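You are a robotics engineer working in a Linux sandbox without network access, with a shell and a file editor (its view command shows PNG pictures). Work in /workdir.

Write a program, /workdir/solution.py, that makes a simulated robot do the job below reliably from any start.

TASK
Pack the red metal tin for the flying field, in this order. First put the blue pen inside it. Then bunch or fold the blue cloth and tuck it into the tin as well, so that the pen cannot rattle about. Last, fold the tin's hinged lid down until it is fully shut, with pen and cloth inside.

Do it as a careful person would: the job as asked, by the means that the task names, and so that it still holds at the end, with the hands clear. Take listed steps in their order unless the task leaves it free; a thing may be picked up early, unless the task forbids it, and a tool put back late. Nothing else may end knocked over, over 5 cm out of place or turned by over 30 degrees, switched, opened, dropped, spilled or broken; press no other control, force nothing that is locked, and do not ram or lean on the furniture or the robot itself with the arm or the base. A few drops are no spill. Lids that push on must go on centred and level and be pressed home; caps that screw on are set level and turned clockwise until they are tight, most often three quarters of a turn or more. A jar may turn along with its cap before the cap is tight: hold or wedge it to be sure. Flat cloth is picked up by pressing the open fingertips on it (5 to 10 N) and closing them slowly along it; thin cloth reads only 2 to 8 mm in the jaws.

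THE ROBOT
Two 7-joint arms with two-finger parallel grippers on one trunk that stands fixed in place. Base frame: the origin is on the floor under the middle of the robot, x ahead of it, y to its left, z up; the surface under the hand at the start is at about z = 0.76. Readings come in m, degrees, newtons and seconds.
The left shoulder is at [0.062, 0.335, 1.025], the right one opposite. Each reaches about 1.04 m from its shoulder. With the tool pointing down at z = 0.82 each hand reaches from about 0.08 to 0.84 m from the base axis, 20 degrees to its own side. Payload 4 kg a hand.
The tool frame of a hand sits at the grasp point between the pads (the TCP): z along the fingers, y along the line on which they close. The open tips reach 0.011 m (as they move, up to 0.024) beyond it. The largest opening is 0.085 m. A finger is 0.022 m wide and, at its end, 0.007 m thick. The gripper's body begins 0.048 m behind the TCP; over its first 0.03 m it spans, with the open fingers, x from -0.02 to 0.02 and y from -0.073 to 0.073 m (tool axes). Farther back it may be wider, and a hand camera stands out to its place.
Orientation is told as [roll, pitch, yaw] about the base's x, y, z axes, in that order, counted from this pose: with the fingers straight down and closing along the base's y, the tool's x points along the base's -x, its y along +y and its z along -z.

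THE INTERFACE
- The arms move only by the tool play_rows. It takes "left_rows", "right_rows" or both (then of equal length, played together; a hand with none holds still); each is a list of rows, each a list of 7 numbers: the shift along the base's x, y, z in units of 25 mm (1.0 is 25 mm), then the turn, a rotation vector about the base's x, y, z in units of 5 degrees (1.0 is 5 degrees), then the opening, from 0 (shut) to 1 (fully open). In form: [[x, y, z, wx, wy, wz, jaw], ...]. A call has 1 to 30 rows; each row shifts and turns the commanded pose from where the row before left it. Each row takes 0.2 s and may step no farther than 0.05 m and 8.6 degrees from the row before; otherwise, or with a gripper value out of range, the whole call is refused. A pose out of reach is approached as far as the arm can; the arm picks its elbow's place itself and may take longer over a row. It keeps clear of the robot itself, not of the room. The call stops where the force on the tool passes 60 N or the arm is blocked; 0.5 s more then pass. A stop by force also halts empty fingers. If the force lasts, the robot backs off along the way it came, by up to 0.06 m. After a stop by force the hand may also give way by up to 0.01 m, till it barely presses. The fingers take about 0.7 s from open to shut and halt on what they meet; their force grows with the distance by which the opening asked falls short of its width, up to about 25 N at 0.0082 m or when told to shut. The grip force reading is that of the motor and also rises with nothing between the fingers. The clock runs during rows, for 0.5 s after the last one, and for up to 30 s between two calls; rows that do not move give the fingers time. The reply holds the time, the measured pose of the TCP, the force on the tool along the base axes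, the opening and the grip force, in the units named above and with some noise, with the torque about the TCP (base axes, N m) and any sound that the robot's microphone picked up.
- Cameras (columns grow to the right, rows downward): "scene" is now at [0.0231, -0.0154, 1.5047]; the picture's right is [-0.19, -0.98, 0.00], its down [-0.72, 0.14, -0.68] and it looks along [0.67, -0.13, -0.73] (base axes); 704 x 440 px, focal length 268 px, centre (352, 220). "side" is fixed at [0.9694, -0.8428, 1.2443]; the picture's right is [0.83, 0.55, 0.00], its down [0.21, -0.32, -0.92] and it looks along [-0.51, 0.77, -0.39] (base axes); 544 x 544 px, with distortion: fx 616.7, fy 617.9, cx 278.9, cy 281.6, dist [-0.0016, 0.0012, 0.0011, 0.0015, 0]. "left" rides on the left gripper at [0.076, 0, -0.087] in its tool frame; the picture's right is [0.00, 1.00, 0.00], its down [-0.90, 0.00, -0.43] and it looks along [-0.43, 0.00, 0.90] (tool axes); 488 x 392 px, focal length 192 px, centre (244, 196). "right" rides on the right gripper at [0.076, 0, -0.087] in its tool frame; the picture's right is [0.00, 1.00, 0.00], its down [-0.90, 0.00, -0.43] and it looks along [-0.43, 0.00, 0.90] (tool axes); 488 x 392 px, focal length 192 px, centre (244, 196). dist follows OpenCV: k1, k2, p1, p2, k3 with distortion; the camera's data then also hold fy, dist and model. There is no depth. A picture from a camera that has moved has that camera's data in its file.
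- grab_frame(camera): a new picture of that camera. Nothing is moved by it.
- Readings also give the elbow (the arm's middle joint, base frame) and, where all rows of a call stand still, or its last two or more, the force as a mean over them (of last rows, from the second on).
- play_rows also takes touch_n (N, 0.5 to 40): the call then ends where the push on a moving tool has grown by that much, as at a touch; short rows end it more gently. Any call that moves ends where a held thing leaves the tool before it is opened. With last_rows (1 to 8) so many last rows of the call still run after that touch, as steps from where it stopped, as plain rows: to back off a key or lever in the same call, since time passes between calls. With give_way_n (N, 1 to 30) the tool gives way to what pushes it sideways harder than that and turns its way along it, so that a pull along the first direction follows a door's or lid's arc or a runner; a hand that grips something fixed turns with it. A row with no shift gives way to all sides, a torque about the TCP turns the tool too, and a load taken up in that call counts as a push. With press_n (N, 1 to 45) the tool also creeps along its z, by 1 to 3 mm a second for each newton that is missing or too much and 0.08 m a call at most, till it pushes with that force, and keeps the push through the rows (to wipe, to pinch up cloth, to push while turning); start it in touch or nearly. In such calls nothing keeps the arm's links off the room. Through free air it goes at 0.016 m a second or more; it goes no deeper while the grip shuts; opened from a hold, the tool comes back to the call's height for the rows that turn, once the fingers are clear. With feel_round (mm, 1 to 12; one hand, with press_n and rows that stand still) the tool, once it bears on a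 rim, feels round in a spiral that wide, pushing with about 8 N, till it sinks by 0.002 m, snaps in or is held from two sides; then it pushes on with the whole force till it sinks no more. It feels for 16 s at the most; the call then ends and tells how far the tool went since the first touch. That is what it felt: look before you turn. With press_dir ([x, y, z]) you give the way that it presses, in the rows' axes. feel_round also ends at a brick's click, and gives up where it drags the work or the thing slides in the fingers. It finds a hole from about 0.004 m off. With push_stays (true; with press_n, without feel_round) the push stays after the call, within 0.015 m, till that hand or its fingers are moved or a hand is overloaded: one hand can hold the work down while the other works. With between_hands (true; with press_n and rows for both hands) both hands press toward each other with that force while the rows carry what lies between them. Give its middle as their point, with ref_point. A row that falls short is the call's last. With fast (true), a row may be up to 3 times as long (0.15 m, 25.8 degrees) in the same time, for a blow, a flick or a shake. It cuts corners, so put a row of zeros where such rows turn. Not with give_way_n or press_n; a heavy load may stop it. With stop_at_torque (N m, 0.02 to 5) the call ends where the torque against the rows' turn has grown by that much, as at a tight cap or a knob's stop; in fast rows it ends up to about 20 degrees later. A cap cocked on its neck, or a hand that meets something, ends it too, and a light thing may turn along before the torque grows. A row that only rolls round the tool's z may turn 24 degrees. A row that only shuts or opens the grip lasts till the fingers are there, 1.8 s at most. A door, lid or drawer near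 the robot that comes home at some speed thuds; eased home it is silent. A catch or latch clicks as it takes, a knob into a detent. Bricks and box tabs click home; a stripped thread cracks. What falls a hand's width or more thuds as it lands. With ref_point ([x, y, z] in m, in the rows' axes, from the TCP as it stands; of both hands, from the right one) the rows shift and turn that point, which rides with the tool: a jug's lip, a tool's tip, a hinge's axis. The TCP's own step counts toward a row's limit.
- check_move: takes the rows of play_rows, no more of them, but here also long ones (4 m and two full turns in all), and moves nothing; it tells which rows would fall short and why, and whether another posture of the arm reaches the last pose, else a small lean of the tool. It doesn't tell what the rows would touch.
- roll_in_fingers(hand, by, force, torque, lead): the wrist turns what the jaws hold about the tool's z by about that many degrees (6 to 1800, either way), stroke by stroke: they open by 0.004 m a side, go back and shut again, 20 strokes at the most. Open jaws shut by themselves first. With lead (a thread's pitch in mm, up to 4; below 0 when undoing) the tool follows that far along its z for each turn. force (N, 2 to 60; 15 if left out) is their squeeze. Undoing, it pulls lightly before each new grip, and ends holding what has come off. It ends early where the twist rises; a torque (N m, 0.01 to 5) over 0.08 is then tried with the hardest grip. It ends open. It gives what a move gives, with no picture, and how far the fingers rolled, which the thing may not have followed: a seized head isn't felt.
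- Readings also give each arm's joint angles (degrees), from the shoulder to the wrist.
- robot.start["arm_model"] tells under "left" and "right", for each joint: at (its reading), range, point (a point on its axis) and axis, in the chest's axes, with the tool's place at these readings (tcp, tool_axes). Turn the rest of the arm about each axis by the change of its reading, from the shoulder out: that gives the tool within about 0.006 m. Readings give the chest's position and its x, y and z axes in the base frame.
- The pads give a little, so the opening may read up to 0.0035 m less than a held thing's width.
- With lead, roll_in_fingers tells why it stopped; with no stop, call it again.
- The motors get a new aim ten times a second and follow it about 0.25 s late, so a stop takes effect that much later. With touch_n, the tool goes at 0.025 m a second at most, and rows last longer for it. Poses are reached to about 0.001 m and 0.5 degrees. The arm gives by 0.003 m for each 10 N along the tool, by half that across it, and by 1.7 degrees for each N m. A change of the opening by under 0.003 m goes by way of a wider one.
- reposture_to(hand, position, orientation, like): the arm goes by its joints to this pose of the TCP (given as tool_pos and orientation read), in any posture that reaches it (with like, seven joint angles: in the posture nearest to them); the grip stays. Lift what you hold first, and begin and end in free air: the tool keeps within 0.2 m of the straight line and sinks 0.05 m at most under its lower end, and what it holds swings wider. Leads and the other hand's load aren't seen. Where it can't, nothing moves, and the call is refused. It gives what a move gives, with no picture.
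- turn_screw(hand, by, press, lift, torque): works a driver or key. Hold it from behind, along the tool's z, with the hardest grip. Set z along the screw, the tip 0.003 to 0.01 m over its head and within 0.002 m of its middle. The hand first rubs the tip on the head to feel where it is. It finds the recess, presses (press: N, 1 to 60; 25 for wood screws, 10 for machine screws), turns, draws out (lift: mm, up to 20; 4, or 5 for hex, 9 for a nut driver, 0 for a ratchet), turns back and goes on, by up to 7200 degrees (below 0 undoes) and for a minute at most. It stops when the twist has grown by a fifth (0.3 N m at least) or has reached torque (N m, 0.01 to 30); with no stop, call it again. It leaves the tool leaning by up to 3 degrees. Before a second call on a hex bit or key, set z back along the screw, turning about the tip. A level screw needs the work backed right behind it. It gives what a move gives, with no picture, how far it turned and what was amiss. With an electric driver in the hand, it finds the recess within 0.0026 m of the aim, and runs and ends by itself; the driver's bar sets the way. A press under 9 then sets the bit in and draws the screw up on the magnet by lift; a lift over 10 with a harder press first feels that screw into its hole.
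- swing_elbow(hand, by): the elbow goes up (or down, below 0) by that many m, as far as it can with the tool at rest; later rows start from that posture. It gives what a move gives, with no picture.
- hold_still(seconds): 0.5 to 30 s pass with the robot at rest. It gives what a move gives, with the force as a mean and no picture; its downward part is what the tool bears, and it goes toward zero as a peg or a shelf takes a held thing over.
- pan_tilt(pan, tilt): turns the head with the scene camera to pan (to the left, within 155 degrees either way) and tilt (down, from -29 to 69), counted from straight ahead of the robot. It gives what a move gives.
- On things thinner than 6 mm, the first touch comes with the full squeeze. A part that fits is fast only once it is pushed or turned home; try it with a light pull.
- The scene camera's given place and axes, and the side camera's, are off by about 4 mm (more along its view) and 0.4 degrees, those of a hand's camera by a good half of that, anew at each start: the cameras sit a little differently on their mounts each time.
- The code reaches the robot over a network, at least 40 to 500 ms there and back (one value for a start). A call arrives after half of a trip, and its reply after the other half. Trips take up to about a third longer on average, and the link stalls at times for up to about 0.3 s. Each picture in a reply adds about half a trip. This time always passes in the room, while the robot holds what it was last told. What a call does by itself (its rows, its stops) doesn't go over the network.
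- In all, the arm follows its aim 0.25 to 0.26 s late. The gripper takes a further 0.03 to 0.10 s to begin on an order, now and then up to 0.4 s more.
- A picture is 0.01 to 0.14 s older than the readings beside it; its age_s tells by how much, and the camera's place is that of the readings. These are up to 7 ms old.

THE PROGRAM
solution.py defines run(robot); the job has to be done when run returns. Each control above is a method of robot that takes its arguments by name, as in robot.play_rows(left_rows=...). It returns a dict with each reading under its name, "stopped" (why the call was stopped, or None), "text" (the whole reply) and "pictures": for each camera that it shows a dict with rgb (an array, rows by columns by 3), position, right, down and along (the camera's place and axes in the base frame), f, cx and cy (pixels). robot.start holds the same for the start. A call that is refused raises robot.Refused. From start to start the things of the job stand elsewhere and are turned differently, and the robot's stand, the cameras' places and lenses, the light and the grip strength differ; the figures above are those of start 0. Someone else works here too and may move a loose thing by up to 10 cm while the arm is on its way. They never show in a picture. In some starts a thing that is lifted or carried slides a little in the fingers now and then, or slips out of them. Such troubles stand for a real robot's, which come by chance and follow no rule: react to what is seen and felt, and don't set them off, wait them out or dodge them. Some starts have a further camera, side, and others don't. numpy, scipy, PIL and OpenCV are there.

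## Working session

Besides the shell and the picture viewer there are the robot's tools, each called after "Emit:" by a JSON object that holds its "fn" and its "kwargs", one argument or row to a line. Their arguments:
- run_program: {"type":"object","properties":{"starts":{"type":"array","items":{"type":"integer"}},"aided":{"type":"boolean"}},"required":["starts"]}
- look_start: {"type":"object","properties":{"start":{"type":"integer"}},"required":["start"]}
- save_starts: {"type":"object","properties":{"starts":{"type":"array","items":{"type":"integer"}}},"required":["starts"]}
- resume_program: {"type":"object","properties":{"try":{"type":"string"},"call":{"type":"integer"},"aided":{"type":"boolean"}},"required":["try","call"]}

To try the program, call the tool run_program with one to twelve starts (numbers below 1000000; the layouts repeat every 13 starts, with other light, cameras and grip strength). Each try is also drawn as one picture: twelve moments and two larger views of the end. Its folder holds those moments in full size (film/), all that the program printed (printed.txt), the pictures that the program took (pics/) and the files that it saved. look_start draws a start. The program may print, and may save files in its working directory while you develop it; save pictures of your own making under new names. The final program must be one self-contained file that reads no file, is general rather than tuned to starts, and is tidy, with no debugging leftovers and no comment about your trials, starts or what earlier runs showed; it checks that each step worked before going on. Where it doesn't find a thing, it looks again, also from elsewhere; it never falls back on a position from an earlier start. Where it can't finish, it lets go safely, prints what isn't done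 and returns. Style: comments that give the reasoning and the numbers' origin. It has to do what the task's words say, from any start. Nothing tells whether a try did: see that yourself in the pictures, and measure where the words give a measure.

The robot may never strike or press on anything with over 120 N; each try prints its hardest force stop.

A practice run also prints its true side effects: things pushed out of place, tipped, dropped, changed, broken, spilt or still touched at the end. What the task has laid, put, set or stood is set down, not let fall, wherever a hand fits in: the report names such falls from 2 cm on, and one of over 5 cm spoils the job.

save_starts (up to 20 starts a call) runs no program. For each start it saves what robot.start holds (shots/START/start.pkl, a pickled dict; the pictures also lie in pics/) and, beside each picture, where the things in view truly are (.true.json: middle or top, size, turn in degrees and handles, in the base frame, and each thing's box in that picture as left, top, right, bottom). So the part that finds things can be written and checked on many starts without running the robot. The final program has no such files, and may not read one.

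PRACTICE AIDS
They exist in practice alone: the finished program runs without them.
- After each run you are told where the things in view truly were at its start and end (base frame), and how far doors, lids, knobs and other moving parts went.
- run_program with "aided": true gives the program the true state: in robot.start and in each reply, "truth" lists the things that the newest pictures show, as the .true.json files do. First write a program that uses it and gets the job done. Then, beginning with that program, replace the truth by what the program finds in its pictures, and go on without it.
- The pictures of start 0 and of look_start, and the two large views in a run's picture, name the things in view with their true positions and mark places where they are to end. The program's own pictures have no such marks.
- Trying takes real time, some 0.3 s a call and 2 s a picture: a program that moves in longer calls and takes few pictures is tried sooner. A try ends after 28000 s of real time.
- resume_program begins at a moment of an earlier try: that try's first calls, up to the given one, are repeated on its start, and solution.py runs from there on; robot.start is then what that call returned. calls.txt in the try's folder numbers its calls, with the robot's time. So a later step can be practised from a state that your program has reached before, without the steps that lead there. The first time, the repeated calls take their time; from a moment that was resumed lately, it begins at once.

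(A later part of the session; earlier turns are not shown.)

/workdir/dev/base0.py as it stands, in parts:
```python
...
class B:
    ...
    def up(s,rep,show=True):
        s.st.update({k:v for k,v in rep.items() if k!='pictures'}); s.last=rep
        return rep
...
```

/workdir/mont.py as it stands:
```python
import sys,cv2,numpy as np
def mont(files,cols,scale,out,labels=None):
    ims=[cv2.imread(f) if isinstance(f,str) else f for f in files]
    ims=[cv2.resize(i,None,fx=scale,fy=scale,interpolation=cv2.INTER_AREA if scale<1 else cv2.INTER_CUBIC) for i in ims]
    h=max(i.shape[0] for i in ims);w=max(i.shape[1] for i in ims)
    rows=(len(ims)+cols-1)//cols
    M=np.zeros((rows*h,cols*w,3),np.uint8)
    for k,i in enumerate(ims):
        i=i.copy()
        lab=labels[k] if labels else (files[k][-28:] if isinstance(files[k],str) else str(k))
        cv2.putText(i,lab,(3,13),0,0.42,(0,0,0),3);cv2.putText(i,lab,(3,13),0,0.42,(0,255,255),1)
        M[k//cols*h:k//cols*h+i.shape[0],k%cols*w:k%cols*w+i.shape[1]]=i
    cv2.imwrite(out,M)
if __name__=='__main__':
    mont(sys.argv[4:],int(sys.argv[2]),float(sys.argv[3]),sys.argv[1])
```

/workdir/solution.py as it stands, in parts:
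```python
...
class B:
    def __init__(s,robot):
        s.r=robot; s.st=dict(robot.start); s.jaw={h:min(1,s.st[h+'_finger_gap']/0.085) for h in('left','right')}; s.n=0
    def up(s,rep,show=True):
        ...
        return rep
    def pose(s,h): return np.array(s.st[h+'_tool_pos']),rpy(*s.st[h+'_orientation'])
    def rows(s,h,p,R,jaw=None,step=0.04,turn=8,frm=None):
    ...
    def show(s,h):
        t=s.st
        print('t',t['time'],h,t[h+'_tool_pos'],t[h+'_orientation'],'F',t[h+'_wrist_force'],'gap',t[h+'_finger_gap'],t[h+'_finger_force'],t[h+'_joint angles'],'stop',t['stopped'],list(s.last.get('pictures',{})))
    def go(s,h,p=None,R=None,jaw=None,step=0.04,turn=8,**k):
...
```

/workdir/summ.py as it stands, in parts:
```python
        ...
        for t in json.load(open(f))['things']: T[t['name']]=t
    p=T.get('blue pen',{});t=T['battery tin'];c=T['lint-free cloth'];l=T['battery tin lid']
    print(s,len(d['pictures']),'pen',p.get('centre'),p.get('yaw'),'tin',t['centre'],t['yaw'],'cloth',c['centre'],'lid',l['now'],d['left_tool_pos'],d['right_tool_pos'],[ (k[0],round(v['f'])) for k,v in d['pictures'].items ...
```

View /workdir/v/a.png

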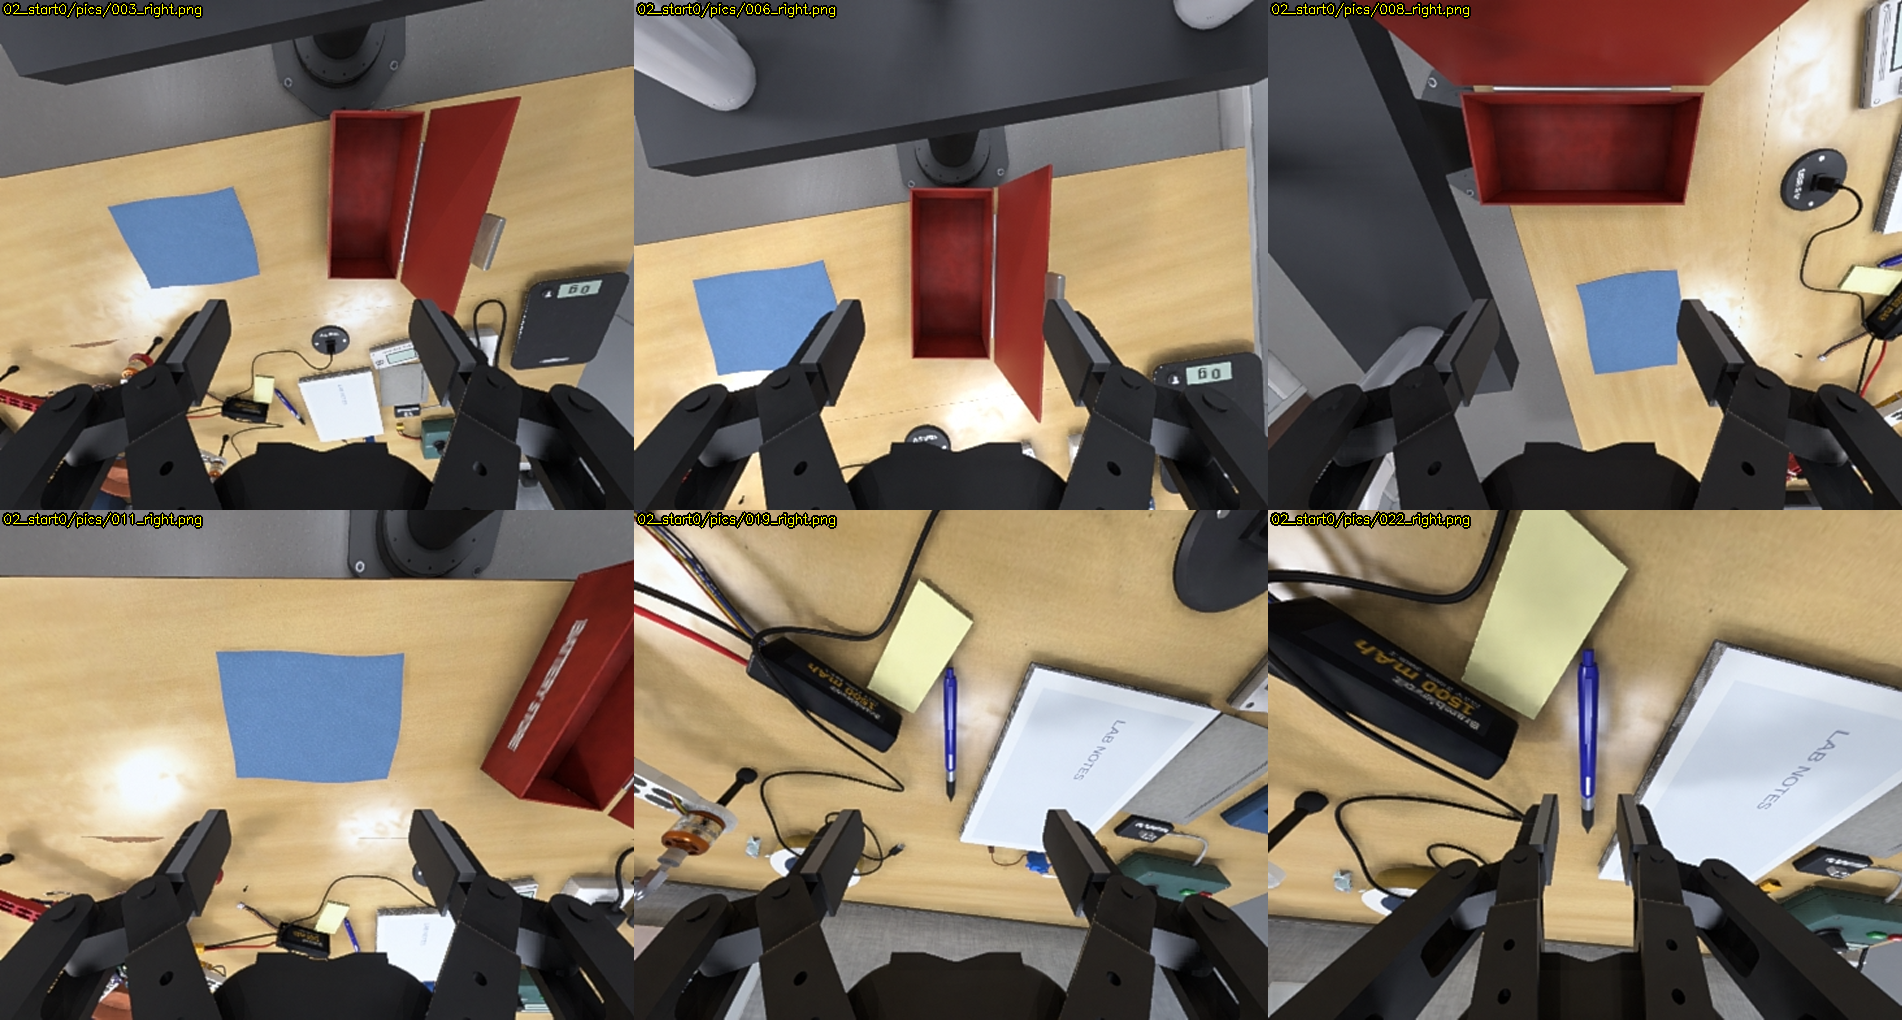

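View /workdir/v/b.png

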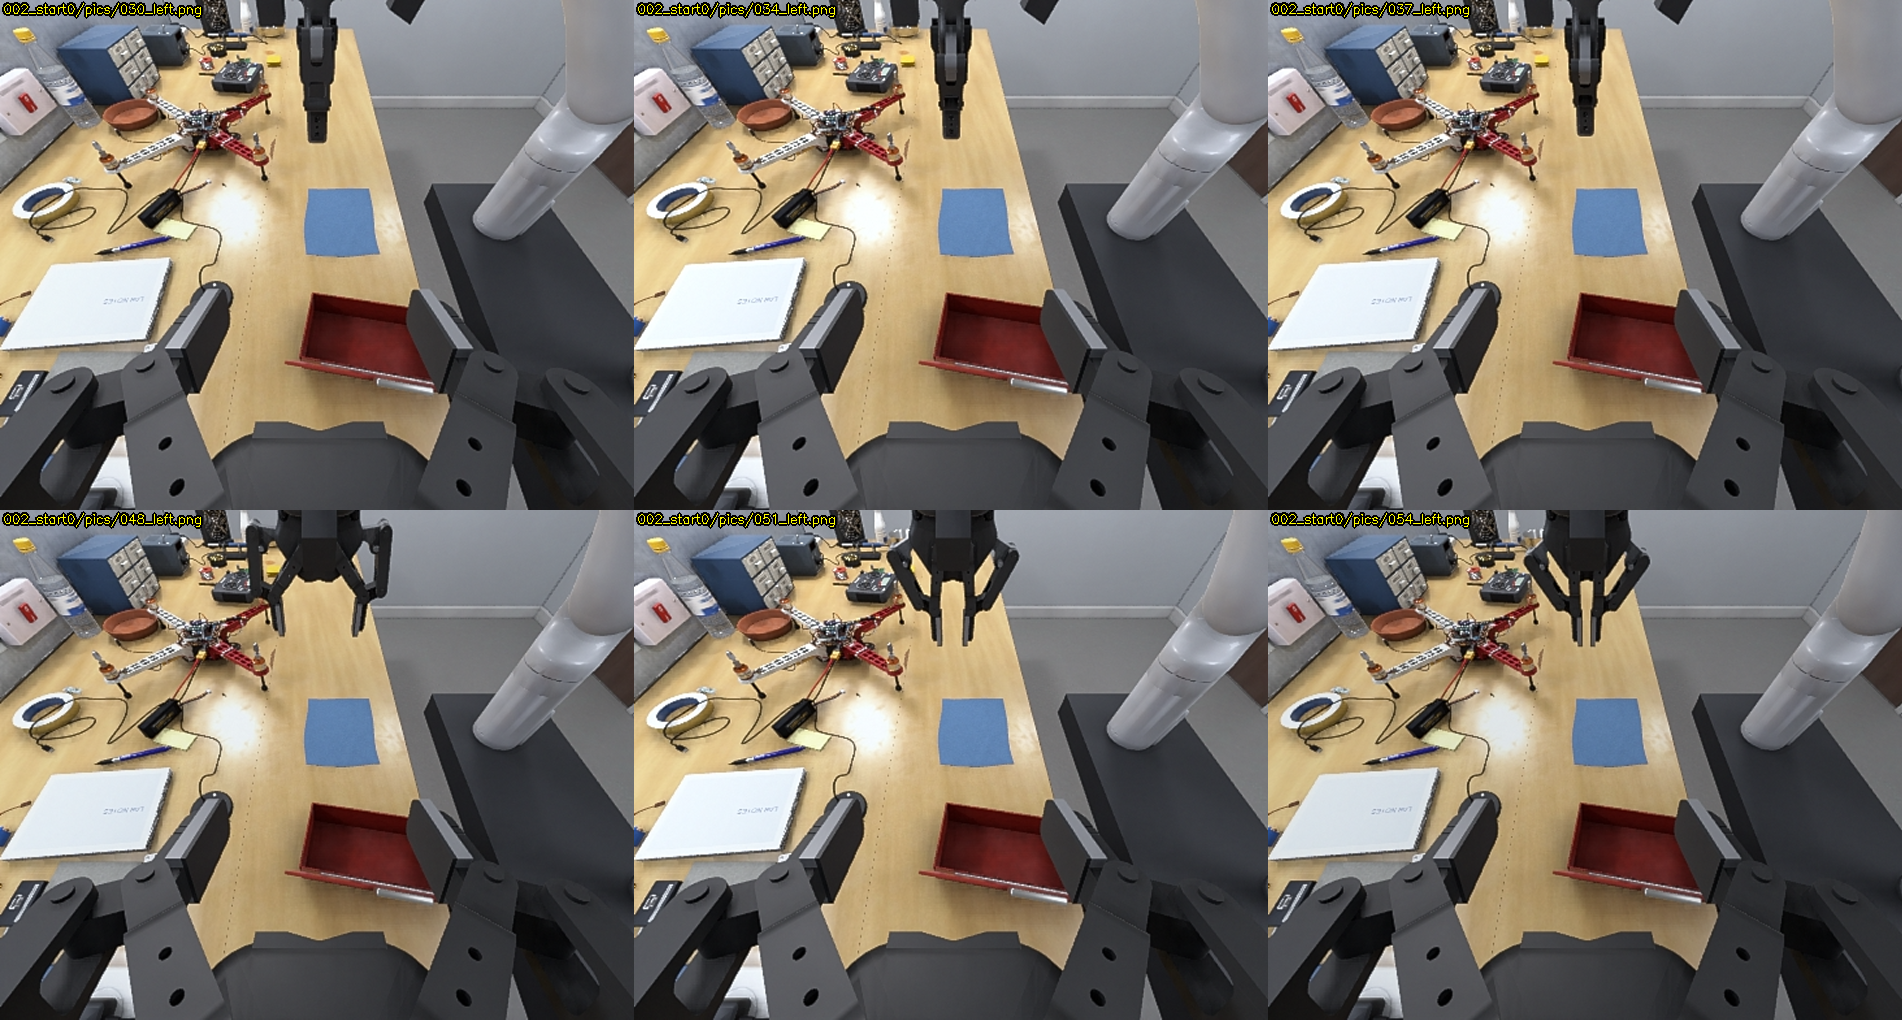

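```bash
cd /workdir; cat > dev/vis.py <<'E'
import pickle,json,numpy as np,cv2
def load(f):
    d=pickle.load(open(f,'rb')); c=list(d['pictures'])[0]; return d['pictures'][c]
def loadpng(f):
    p=json.load(open(f[:-4]+'.json')); p={k:(np.array(v) if isinstance(v,list) else v) for k,v in p.items()}
    p['rgb']=cv2.imread(f)[...,::-1].copy(); return p
def proj(p,X):
    X=np.asarray(X,float)-p['position']; z=X@p['along']; x=X@p['right']/z; y=X@p['down']/z
    if 'dist' in p:
        k1,k2,p1,p2,k3=p['dist'][:5]; r=x*x+y*y; s=1+k1*r+k2*r*r+k3*r**3
        x,y=x*s+2*p1*x*y+p2*(r+2*x*x),y*s+p1*(r+2*y*y)+2*p2*x*y
    return np.stack([p['cx']+p['f']*x,p['cy']+p.get('fy',p['f'])*y],-1)
def plane(p,o,u,v,ur,vr,res=0.0005,grid=0.01):
    a=np.arange(ur[0],ur[1],res);b=np.arange(vr[1],vr[0],-res)
    X=np.array(o)+a[None,:,None]*np.array(u)+b[:,None,None]*np.array(v)
    m=(proj(p,X)-0.5).astype(np.float32)
    im=cv2.remap(p['rgb'],m[...,0],m[...,1],cv2.INTER_CUBIC)[...,::-1].copy()
    ov=im.copy()
    if grid:
        for k in range(int(np.ceil(ur[0]/grid)),int(ur[1]/grid)+1):
            x=int(round((k*grid-ur[0])/res)); cv2.line(ov,(x,0),(x,im.shape[0]),(0,255,0) if k%5 else (0,0,255),1)
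            if k%2==0: cv2.putText(im,str(round(k*grid*1000)),(x-8,im.shape[0]-4),0,0.35,(255,0,255),1);cv2.putText(ov,str(round(k*grid*1000)),(x-8,im.shape[0]-4),0,0.35,(255,0,255),1)
        for k in range(int(np.ceil(vr[0]/grid)),int(vr[1]/grid)+1):
            y=int(round((vr[1]-k*grid)/res)); cv2.line(ov,(0,y),(im.shape[1],y),(0,255,0) if k%5 else (0,0,255),1)
            if k%2==0: cv2.putText(im,str(round(k*grid*1000)),(2,y+3),0,0.35,(255,0,255),1);cv2.putText(ov,str(round(k*grid*1000)),(2,y+3),0,0.35,(255,0,255),1)
    return cv2.addWeighted(im,0.7,ov,0.3,0)
E
python3 - <<'E'
import sys;sys.path+=['dev','.']
from vis import *
from mont import mont
R='runs/002_start0/'
ims=[plane(load(R+f),[0.4488,-0.2803,0.9994],[-1,0,0],[0,0,1],(-0.1,0.1),(-0.04,0.2),0.0004) for f in('p14_left.pkl','p15_left.pkl','p16_left.pkl')]
ims+=[plane(load(R+f),[0.4501,-0.2801,1.0027],[-1,0,0],[0,0,1],(-0.1,0.12),(-0.04,0.2),0.0004) for f in('p10_left.pkl',)]
ims+=[cv2.resize(load(R+f)['rgb'][...,::-1],None,fx=1.1,fy=1.1) for f in('p11_side.pkl','p17_side.pkl')]
mont(ims,3,1,'v/a.png')
p=loadpng('shots/7/pics/000_side.png')
ims=[plane(p,[0.4031, -0.4747, 1.1688],[1,0,0],[0,0,1],(-0.14,0.1),(-0.04,0.2),0.0004)]
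for s in (1,8,11,3):
    p=loadpng(f'shots/{s}/pics/000_side.png')
    T={t['name']:t for t in json.load(open(f'shots/{s}/pics/000_side.true.json'))['things']}
    x0,y0,x1,y1=T['battery tin lid']['box']; cx,cy=(x0+x1)//2,(y0+y1)//2+15
    ims.append(cv2.resize(p['rgb'][cy-75:cy+75,cx-75:cx+75,::-1],None,fx=4,fy=4,interpolation=cv2.INTER_CUBIC))
p=load(R+'p01_right.pkl'); ims.append(cv2.resize(p['rgb'][70:250,240:420,::-1],None,fx=3.3,fy=3.3,interpolation=cv2.INTER_CUBIC))
mont(ims,3,1,'v/b.png')
E
```

```text
(no output)
```

View /workdir/v/a.png

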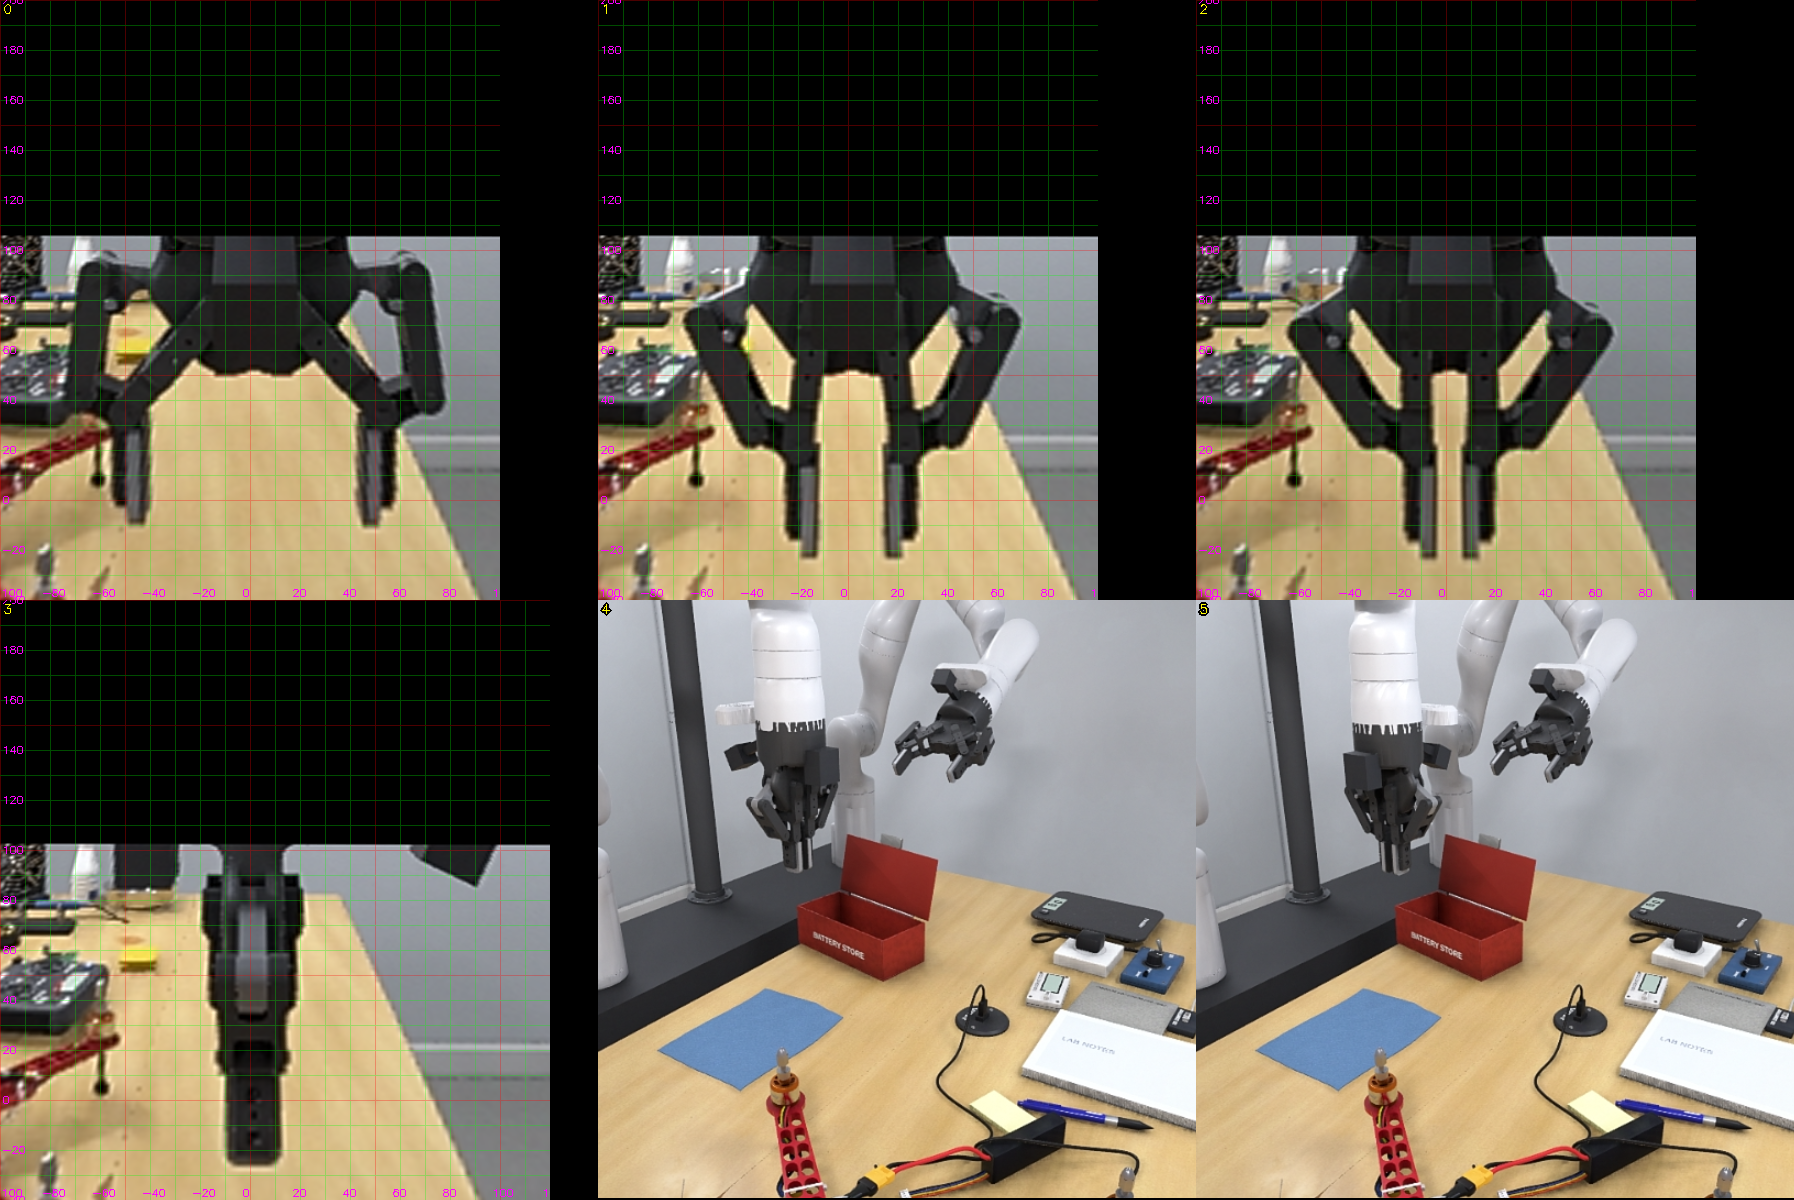

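View /workdir/v/b.png

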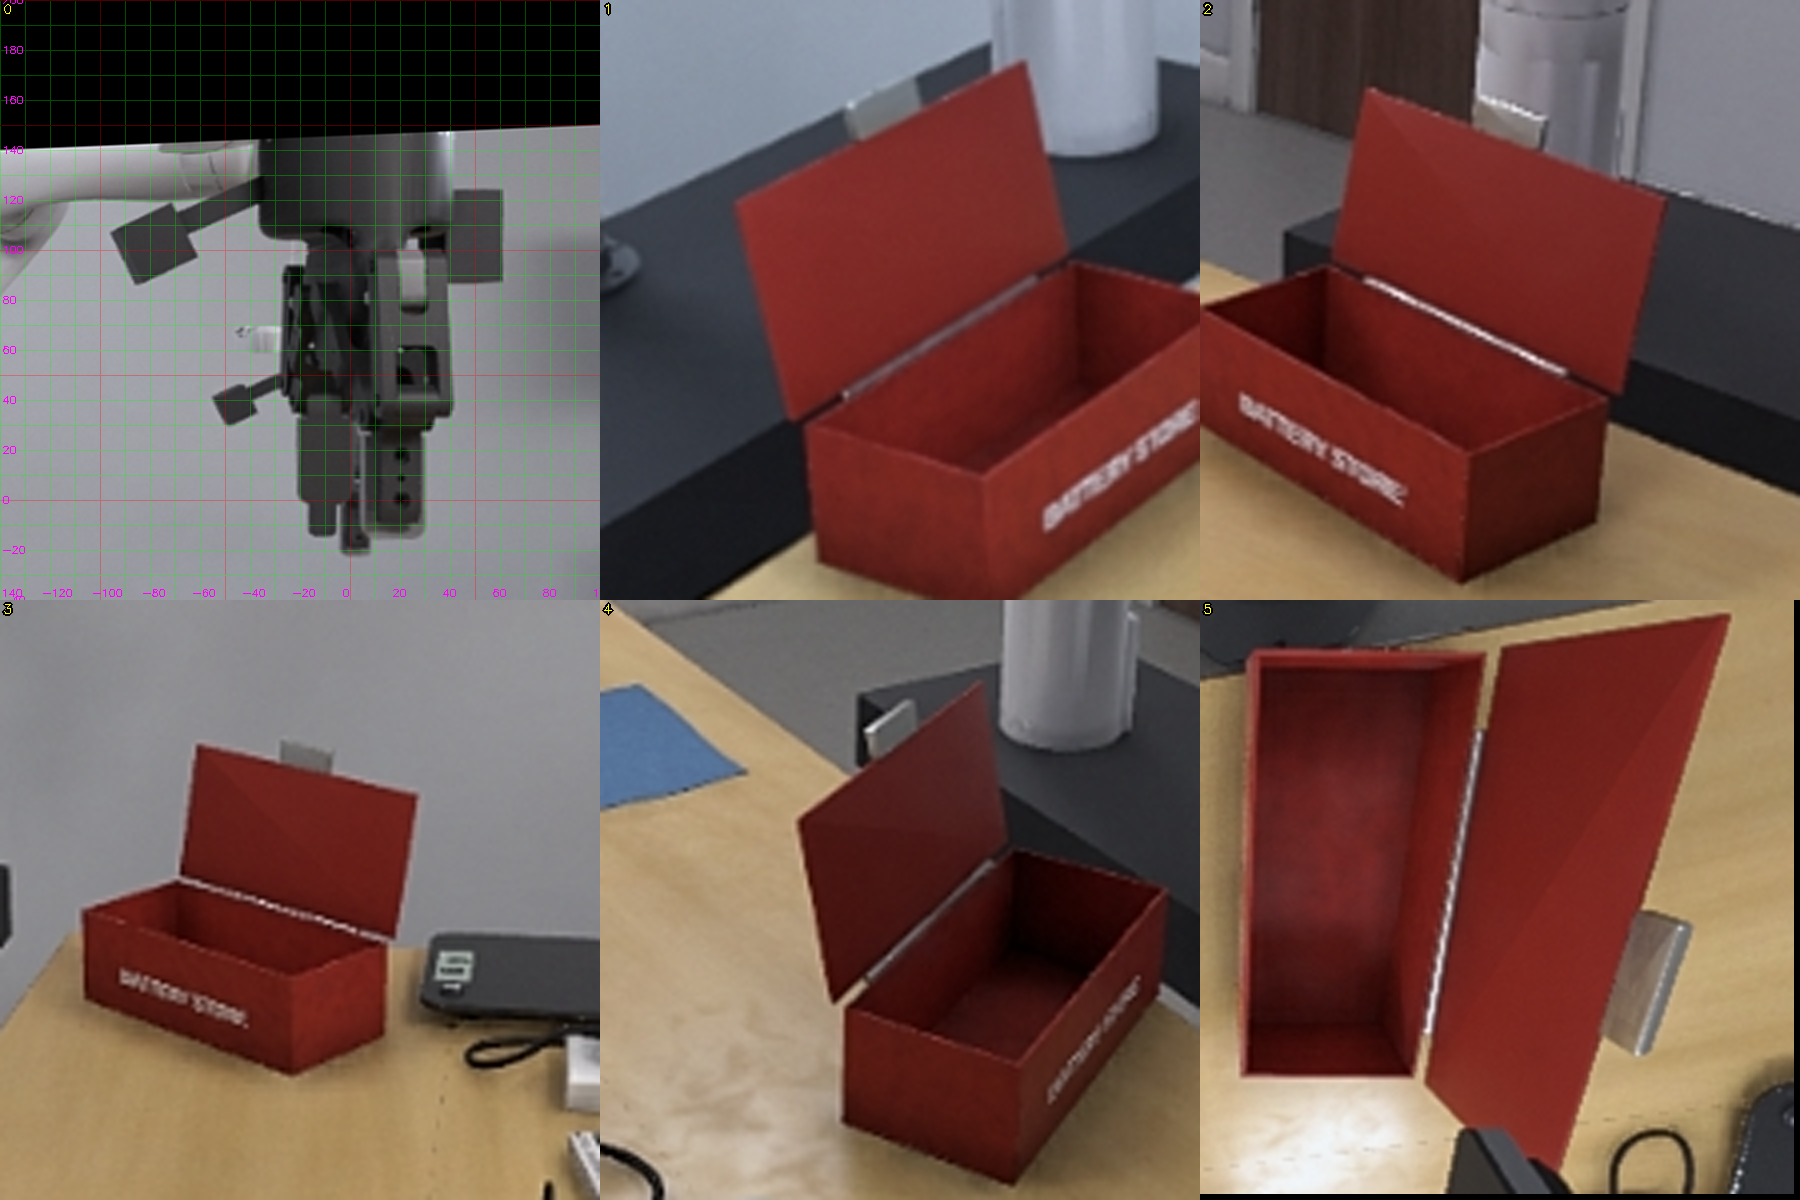

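```bash
cd /workdir; cat > dev/base0.py <<'E'
import math, pickle, time
import numpy as np, cv2
from scipy.spatial.transform import Rotation as Rot
R0=np.diag([-1.,1.,-1.])
UP=np.array([0,0,1.])
def rpy(r,p,y): return Rot.from_euler('xyz',[r,p,y],degrees=True).as_matrix()@R0
def torpy(R): return [float(x) for x in Rot.from_matrix(R@R0).as_euler('xyz',degrees=True)]
def rot(axis,deg):
    a=np.array(axis,float); return Rot.from_rotvec(a/np.linalg.norm(a)*math.radians(deg)).as_matrix()
def hd(a): return np.array([math.cos(math.radians(a)),math.sin(math.radians(a)),0])
def down(camdir): return rpy(0,0,camdir+180)
def wrap(a): return (a+180)%360-180
def heading(v): return math.degrees(math.atan2(v[1],v[0]))
def lookat(pos,target,up=(0,0,1)):
    # tool pose that puts the hand camera at pos looking at target
    a=np.array(target,float)-pos; a/=np.linalg.norm(a); r=np.cross(a,up); r/=np.linalg.norm(r); d=np.cross(a,r)
    C=np.array([[0,1,0],[-0.9023,0,-0.4311],[-0.4311,0,0.9023]]).T
    R=np.array([r,d,a]).T@C.T
    return np.array(pos)-R@np.array([0.076,0,-0.087]),R
class B:
    def __init__(s,robot):
        s.r=robot; s.st=dict(robot.start); s.jaw={h:min(1,s.st[h+'_finger_gap']/0.085) for h in('left','right')}; s.n=0
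        for h in s.jaw:
            if s.st[h+'_finger_force']>5: s.jaw[h]=0
        s.cmd={h:s.pose(h) for h in s.jaw}; s.T={}; s.up(robot.start)
    def up(s,rep):
        s.st.update({k:v for k,v in rep.items() if k!='pictures'}); s.last=rep
        for t in rep.get('truth') or []: s.T[t['name']]=t
        return rep
    def pose(s,h): return np.array(s.st[h+'_tool_pos']),rpy(*s.st[h+'_orientation'])
    def rows(s,h,p,R,jaw=None,step=0.04,turn=8,frm=None):
        p0,Ra=frm or s.cmd[h]
        if p is None:p=p0
        if R is None:R=Ra
        if jaw is not None: s.jaw[h]=jaw
        d=np.array(p)-p0; w=Rot.from_matrix(R@Ra.T).as_rotvec(degrees=True)
        n=max(1,math.ceil(np.linalg.norm(d)/step),math.ceil(np.linalg.norm(w)/turn))
        return [[*map(float,d/n/0.025),*map(float,w/n/5),float(s.jaw[h])]]*n
    def play(s,h,rows,**k):
        for i in range(0,len(rows),30):
            rep=s.up(s.r.play_rows(**{h+'_rows':rows[i:i+30]},**k))
            p,R=s.cmd[h]
            for r in rows[i:i+30]:
                p=p+np.array(r[:3])*0.025; R=Rot.from_rotvec(np.array(r[3:6])*5,degrees=True).as_matrix()@R
            s.cmd[h]=(p,R); s.jaw[h]=r[6]
            if rep['stopped'] or 'press_n' in k or 'give_way_n' in k or np.linalg.norm(p-s.pose(h)[0])>0.01: s.cmd[h]=s.pose(h)
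            if rep['stopped']: break
        s.show(h)
        return rep
    def show(s,h):
        t=s.st
        known=('stopped','text','time','truth','pictures','chest','head','left','right')
        print('t',t['time'],h[0],t[h+'_tool_pos'],t[h+'_orientation'],'F',t[h+'_wrist_force'],'gap',t[h+'_finger_gap'],t[h+'_finger_force'],[round(x) for x in t[h+'_joint angles']],t['stopped'] or '',{k:v for k,v in s.last.items() if not k.startswith(known)} or '')
    def go(s,h,p=None,R=None,jaw=None,step=0.04,turn=8,**k):
        return s.play(h,s.rows(h,p,R,jaw,step,turn),**k)
    def rel(s,h,d,**k): return s.go(h,s.cmd[h][0]+np.array(d),**k)
    def repost(s,h,p,R,like=None):
        k={'like':like} if like else {}
        s.up(s.r.reposture_to(hand=h,position=[float(x) for x in p],orientation=torpy(R),**k)); s.cmd[h]=(np.array(p,float),R); s.show(h)
    def turnto(s,h,p,R,**k):
        # go by the way round that keeps joint 7 in range
        p0,Ra=s.cmd[h]; sh=np.array([0.062,-0.335 if h=='right' else 0.335,0])
        a0=wrap(heading(Ra[:,0])-heading(p0-sh))+heading(p0-sh); a1=wrap(heading(R[:,0])-heading(p-sh))+heading(p-sh)
        if abs(a1-a0)>150:
            s.go(h,(p0+p)/2,down((a0+a1)/2),**k)
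        return s.go(h,p,R,**k)
    def pic(s,c,tag=''):
        rep=s.r.grab_frame(camera=c); s.up(rep)
        s.n+=1
        print('pic',s.n,c,tag)
        return rep['pictures'][c]
    def tr(s,*names):
        for n in names: print('   ',{k:v for k,v in s.T[n].items() if k in('name','centre','yaw','tilt','corners','top_z','now','foot_top_z')})
PEN,TIN,CLOTH,LID='blue pen','battery tin','lint-free cloth','battery tin lid'
E
cat > dev/fit.py <<'E'
import numpy as np
# deepest pen placement: gripper outline (y, height above TCP) for gap g
def outline(g):
    h=g/2
    k=0.0625+0.2*h
    P=[(h+0.007,-0.024),(h+0.007,-0.017),(h+0.0125,-0.016),(h+0.0125,0.018),(h+0.031,0.022),(k,0.07),(k-0.004,0.077),(0.04,0.09),(0.04,0.3)]
    P=np.array(P); Q=np.concatenate([np.linspace(P[i],P[i+1],30) for i in range(len(P)-1)])
    return np.concatenate([Q,Q*[-1,1]])
def clear(Q):
    y,z=Q.T
    def box(y0,y1,z0,z1):
        dy=np.maximum(y0-y,y-y1);dz=np.maximum(z0-z,z-z1)
        return np.where((dy<0)&(dz<0),np.maximum(dy,dz),np.hypot(np.maximum(dy,0),np.maximum(dz,0))).min()
    a=np.radians(102); u=np.array([-np.cos(a),np.sin(a)]); n=np.array([-np.sin(a),-np.cos(a)])
    s=(Q-[0.049,0.066])@u; d=(Q-[0.049,0.066])@n
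    lid=np.where((s>0)&(s<0.1),d,1).min()
    return min(box(-1,-0.043,0,0.066),box(0.043,1,0,0.066),lid)
for g in(0.009,0.016,0.02):
  for m in (0.001,0.003):
    best=[]
    for lean in range(0,32,4):
        c,s=np.cos(np.radians(lean)),np.sin(np.radians(lean))
        O=outline(g)@np.array([[c,s],[-s,c]])
        b=None
        for y in np.arange(-0.03,0.03,0.001):
            for z in np.arange(0.09,0.02,-0.001):
                if clear(O+[y,z])<m: break
            if b is None or z<b[0]: b=(z,y)
        best.append((lean,round(b[0]+0.001,3),round(b[1],3),round(b[0]+0.001-0.019*c-0.008,3)))
    print(g,m,[tuple(map(float,x)) for x in best])
E
python3 dev/fit.py
```

```text
0.009 0.001 [(0.0, 0.044, -0.006, 0.017), (4.0, 0.041, -0.001, 0.014), (8.0, 0.039, 0.005, 0.012), (12.0, 0.038, 0.011, 0.011), (16.0, 0.038, 0.016, 0.012), (20.0, 0.041, 0.02, 0.015), (24.0, 0.047, 0.018, 0.022), (28.0, 0.052, 0.019, 0.027)]
0.009 0.003 [(0.0, 0.047, -0.007, 0.02), (4.0, 0.046, -0.002, 0.019), (8.0, 0.043, 0.004, 0.016), (12.0, 0.042, 0.01, 0.015), (16.0, 0.041, 0.016, 0.015), (20.0, 0.045, 0.018, 0.019), (24.0, 0.051, 0.017, 0.026), (28.0, 0.056, 0.016, 0.031)]
0.016 0.001 [(0.0, 0.046, -0.008, 0.019), (4.0, 0.045, 0.0, 0.018), (8.0, 0.043, 0.005, 0.016), (12.0, 0.041, 0.011, 0.014), (16.0, 0.04, 0.017, 0.014), (20.0, 0.046, 0.016, 0.02), (24.0, 0.052, 0.016, 0.027), (28.0, 0.057, 0.015, 0.032)]
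0.016 0.003 [(0.0, 0.048, -0.008, 0.021), (4.0, 0.05, -0.003, 0.023), (8.0, 0.048, 0.004, 0.021), (12.0, 0.045, 0.01, 0.018), (16.0, 0.045, 0.015, 0.019), (20.0, 0.05, 0.015, 0.024), (24.0, 0.056, 0.014, 0.031), (28.0, 0.061, 0.013, 0.036)]
0.02 0.001 [(0.0, 0.046, -0.006, 0.019), (4.0, 0.048, -0.001, 0.021), (8.0, 0.045, 0.005, 0.018), (12.0, 0.043, 0.011, 0.016), (16.0, 0.044, 0.015, 0.018), (20.0, 0.049, 0.015, 0.023), (24.0, 0.056, 0.013, 0.031), (28.0, 0.06, 0.014, 0.035)]
0.02 0.003 [(0.0, 0.049, -0.01, 0.022), (4.0, 0.051, -0.007, 0.024), (8.0, 0.05, 0.005, 0.023), (12.0, 0.048, 0.01, 0.021), (16.0, 0.049, 0.013, 0.023), (20.0, 0.054, 0.013, 0.028), (24.0, 0.06, 0.012, 0.035), (28.0, 0.064, 0.012, 0.039)]
```

```bash
cd /workdir; cat > dev/e2.py <<'E'
def run(robot):
    b=B(robot); h='right'
    t=b.T[TIN]; c=np.array(t['centre']); c[2]=0.76; yaw=t['yaw']; L=hd(yaw); Bk=hd(yaw+90)
    p,R=lookat(np.array([0.45,0.22,1.15]),[0.4,-0.15,0.82])
    b.repost('left',p,R)
    b.repost(h,[0.5,-0.3,1.08],down(0),like=[0,20,0,90,0,70,0])
    b.pic('right'); b.pic('scene')
    pen=b.T[PEN]; u=hd(pen['yaw']+180); g=np.array(pen['centre'])-0.025*u
    side=np.cross(UP,u)
    R=rot(side,-10)@down(heading(u))
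    b.go(h,g+[-0.03,0,0.15],R,jaw=0.3); b.pic('right')
    b.go(h,g-R[:,2]*0.06,R); b.pic('right')
    b.go(h,g-R[:,2]*0.005,R,touch_n=3,step=0.003)
    b.rel(h,[0,0,0.0015])
    b.go(h,jaw=0); b.pic('right')
    b.rel(h,[-0.01,0,0.05],step=0.015); b.pic('right');b.tr(PEN)
    b.rel(h,[-0.1,0,0.15],step=0.03)
    sh=np.array([0.062,-0.335,0]); d=L if L@(c-sh)>0 else -L
    R=rot(L,12)@down(heading(d))
    tgt=c+Bk*0.010-d*0.025+UP*0.045
    b.turnto(h,tgt-R[:,2]*0.15,R,step=0.03); b.pic('right'); b.pic('left')
    b.go(h,tgt-R[:,2]*0.03,R,step=0.02); b.pic('right')
    b.go(h,tgt-R[:,2]*-0.01,R,step=0.002,touch_n=2); b.pic('right');b.pic('side');b.tr(PEN,TIN,LID)
    b.go(h,jaw=0.2); b.go(h);b.pic('right');b.tr(PEN,TIN,LID)
    b.rel(h,-R[:,2]*0.18,step=0.02); b.pic('right'); b.tr(PEN,TIN,LID)
    cl=np.array(b.T[CLOTH]['centre'])
    b.turnto(h,cl+UP*0.25,down(90),jaw=1); b.pic('right')
    b.go(h,cl+UP*0.03)
    b.go(h,cl+UP*0.0,step=0.002,touch_n=4)
    z=[0,0,0,0,0,0]
    b.play(h,[z+[1]]*3+[z+[float(j)] for j in np.linspace(0.95,0,16)]+[z+[0]]*3,press_n=7)
    b.pic('right');b.pic('side');b.tr(CLOTH)
    b.rel(h,[0,0,0.05],step=0.01);b.pic('right');b.pic('side');b.tr(CLOTH)
    b.rel(h,[0,0,0.15],step=0.02);b.pic('right');b.pic('side');b.pic('left');b.tr(CLOTH)
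E
cat dev/base0.py dev/e2.py > solution.py
```

```text
(no output)
```

Emit:
{"fn": "run_program", "kwargs": {
  "starts": [0],
  "aided": true
}}

```text
start 0: the program ran to its end; ended at 68 s after 42 calls; force stops 0; side effects: cloth is still touched; picture: runs/003_start0/film.png
truly, at the start (base frame, m): blue pen middle [0.808, -0.251, 0.765], turned -163.0 degrees; battery tin middle [0.369, -0.062, 0.793], turned -9.0 degrees; lint-free cloth middle [0.402, -0.327, 0.761]; battery tin lid middle [0.379, -0.001, 0.878], turned to 102.0 degrees (shut 0.0, open 102.0); third propeller nut middle [0.578, -0.455, 0.869], turned -90.0 degrees; third motor middle [0.578, -0.455, 0.834], turned to 0.0 degrees (shut 0.0, open 360.0)
truly, at the end (base frame, m): blue pen middle [0.371, -0.038, 0.768], turned 173.0 degrees; battery tin middle [0.369, -0.062, 0.793], turned -9.0 degrees; lint-free cloth middle [0.404, -0.329, 0.943]; battery tin lid middle [0.379, -0.001, 0.878], turned to 102.0 degrees (shut 0.0, open 102.0); third propeller nut middle [0.578, -0.455, 0.869], turned -90.0 degrees; third motor middle [0.578, -0.455, 0.834], turned to 0.0 degrees (shut 0.0, open 360.0); bench scale tare button middle [0.566, 0.216, 0.779], slid to -0.0 (shut 0.0, open 0.002); servo tester mains cord middle [0.644, 0.149, 0.77]; usb supply plug middle [0.63, -0.14, 0.783], turned -90.0 degrees; servo tester mains plug middle [0.685, 0.11, 0.785], turned -90.0 degrees; bench scale middle [0.645, 0.265, 0.769], turned -90.0 degrees; yellow battery power plug middle [0.717, -0.491, 0.825], turned -6.0 degrees; black battery lead middle [0.734, -0.431, 0.803]; red battery lead middle [0.74, -0.43, 0.809]; drone power socket middle [0.715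, -0.512, 0.828], turned -6.0 degrees; white battery balance plug middle [0.711, -0.447, 0.763], turned -38.0 degrees
truly, parts that move: battery tin lid turns from 0 (shut) to 102 (open) degrees: 102 at the start, 102 to 102 on the way, 102 at the end; third motor turns from 0 (shut) to 360 (open) degrees: 0 at the start, 0 to 0 on the way, 0 at the end; bench scale tare button slides from 0 (shut) to 2 (open) mm: -0 at the start, -0 to -0 on the way, -0 at the end; servo tester switch turns from -22 (shut) to 22 (open) degrees: -22 at the start, -22 to -22 on the way, -22 at the end; servo tester knob turns from 0 (shut) to 180 (open) degrees: 90 at the start, 90 to 90 on the way, 90 at the end; notebook cover turns from 0 (shut) to 180 (open) degrees: -0 at the start, -0 to -0 on the way, -0 at the end; top drawer unit drawer slides from 0 (shut) to 455 (open) mm: 0 at the start, 0 to 0 on the way, 0 at the end
, -0.1] gap 0.0173 0.1 [32, 31, -9, 123, -11, 17, -38]  
t 38.0 r [0.347, -0.0489, 0.8023] [-12.0, 0.5, 171.0] F [0.4, -0.4, 0.2] gap 0.0173 0.1 [32, 31, -9, 123, -11, 17, -38]  
pic 12 right 
    {'name': 'blue pen', 'centre': [0.371, -0.038, 0.768], 'yaw': 173.0, 'tilt': 90, 'foot_top_z': [0.762, 0.773]}
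    {'name': 'battery tin', 'centre': [0.369, -0.062, 0.793], 'yaw': -9.0, 'tilt': 0, 'foot_top_z': [0.76, 0.826]}
    {'name': 'battery tin lid', 'centre': [0.379, -0.001, 0.878], 'now': 102.0}
t 40.6 r [0.3418, -0.0863, 0.9792] [-12.0, 0.5, 171.0] F [-0.1, -0.8, -0.1] gap 0.0172 0.1 [27, 8, -7, 113, -10, 51, -38]  
pic 13 right 
    {'name': 'blue pen', 'centre': [0.371, -0.038, 0.768], 'yaw': 173.0, 'tilt': 90, 'foot_top_z': [0.762, 0.773]}
    {'name': 'battery tin', 'centre': [0.369, -0.062, 0.793], 'yaw': -9.0, 'tilt': 0, 'foot_top_z': [0.76, 0.826]}
    {'name': 'battery tin lid', 'centre': [0.379, -0.001, 0.878], 'now': 102.0}
t 44.2 r [0.4008, -0.327, 1.0108] [-0.1, -0.1, -90.1] F [0.9, 0.2, 0.6] gap 0.0853 0.0 [-2, 7, -2, 106, 0, 67, 89]  
pic 14 right 
t 46.9 r [0.4023, -0.3254, 0.7908] [-0.1, -0.1, -90.1] F [-1.1, -0.8, 0.3] gap 0.0853 0.1 [-1, 31, -2, 125, 3, 24, 86]  
t 49.9 r [0.4024, -0.3263, 0.7721] [0.0, -0.1, -90.1] F [0.3, -0.2, 1.4] gap 0.0853 0.1 [-1, 34, -2, 126, 4, 21, 86] stopped in row 12 (right hand): the force on the tool changed by as much as was asked; the commanded pose now lies on the row's line, as far along as the tool got 
t 62.0 r [0.4032, -0.3262, 0.7854] [0.3, 0.0, -90.3] F [-0.3, 0.1, 7.1] gap 0.0051 3.9 [-2, 31, -3, 126, 4, 23, 86]  
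pic 15 right 
pic 16 side 
    {'name': 'lint-free cloth', 'centre': [0.404, -0.327, 0.766], 'corners': [[0.464, -0.402, 0.761], [0.468, -0.262, 0.761], [0.342, -0.255, 0.761], [0.34, -0.404, 0.761]], 'top_z': 0.78}
t 64.1 r [0.4027, -0.3276, 0.833] [0.2, 0.0, -90.3] F [0.3, 0.6, -0.4] gap 0.0033 24.6 [-3, 24, -4, 123, 3, 32, 86]  
pic 17 right 
pic 18 side 
    {'name': 'lint-free cloth', 'centre': [0.404, -0.329, 0.795], 'corners': [[0.462, -0.369, 0.761], [0.431, -0.25, 0.786], [0.345, -0.288, 0.761], [0.367, -0.404, 0.764]], 'top_z': 0.826}
t 67.4 r [0.4027, -0.3282, 0.9819] [0.1, 0.0, -90.3] F [-0.3, 0.2, 0.6] gap 0.0033 25.3 [-5, 9, -6, 109, 1, 62, 88]  
pic 19 right 
pic 20 side 
pic 21 left 
    {'name': 'lint-free cloth', 'centre': [0.404, -0.329, 0.943], 'corners': [[0.45, -0.369, 0.908], [0.438, -0.255, 0.924], [0.384, -0.261, 0.92], [0.366, -0.403, 0.913]], 'top_z': 0.975}
```

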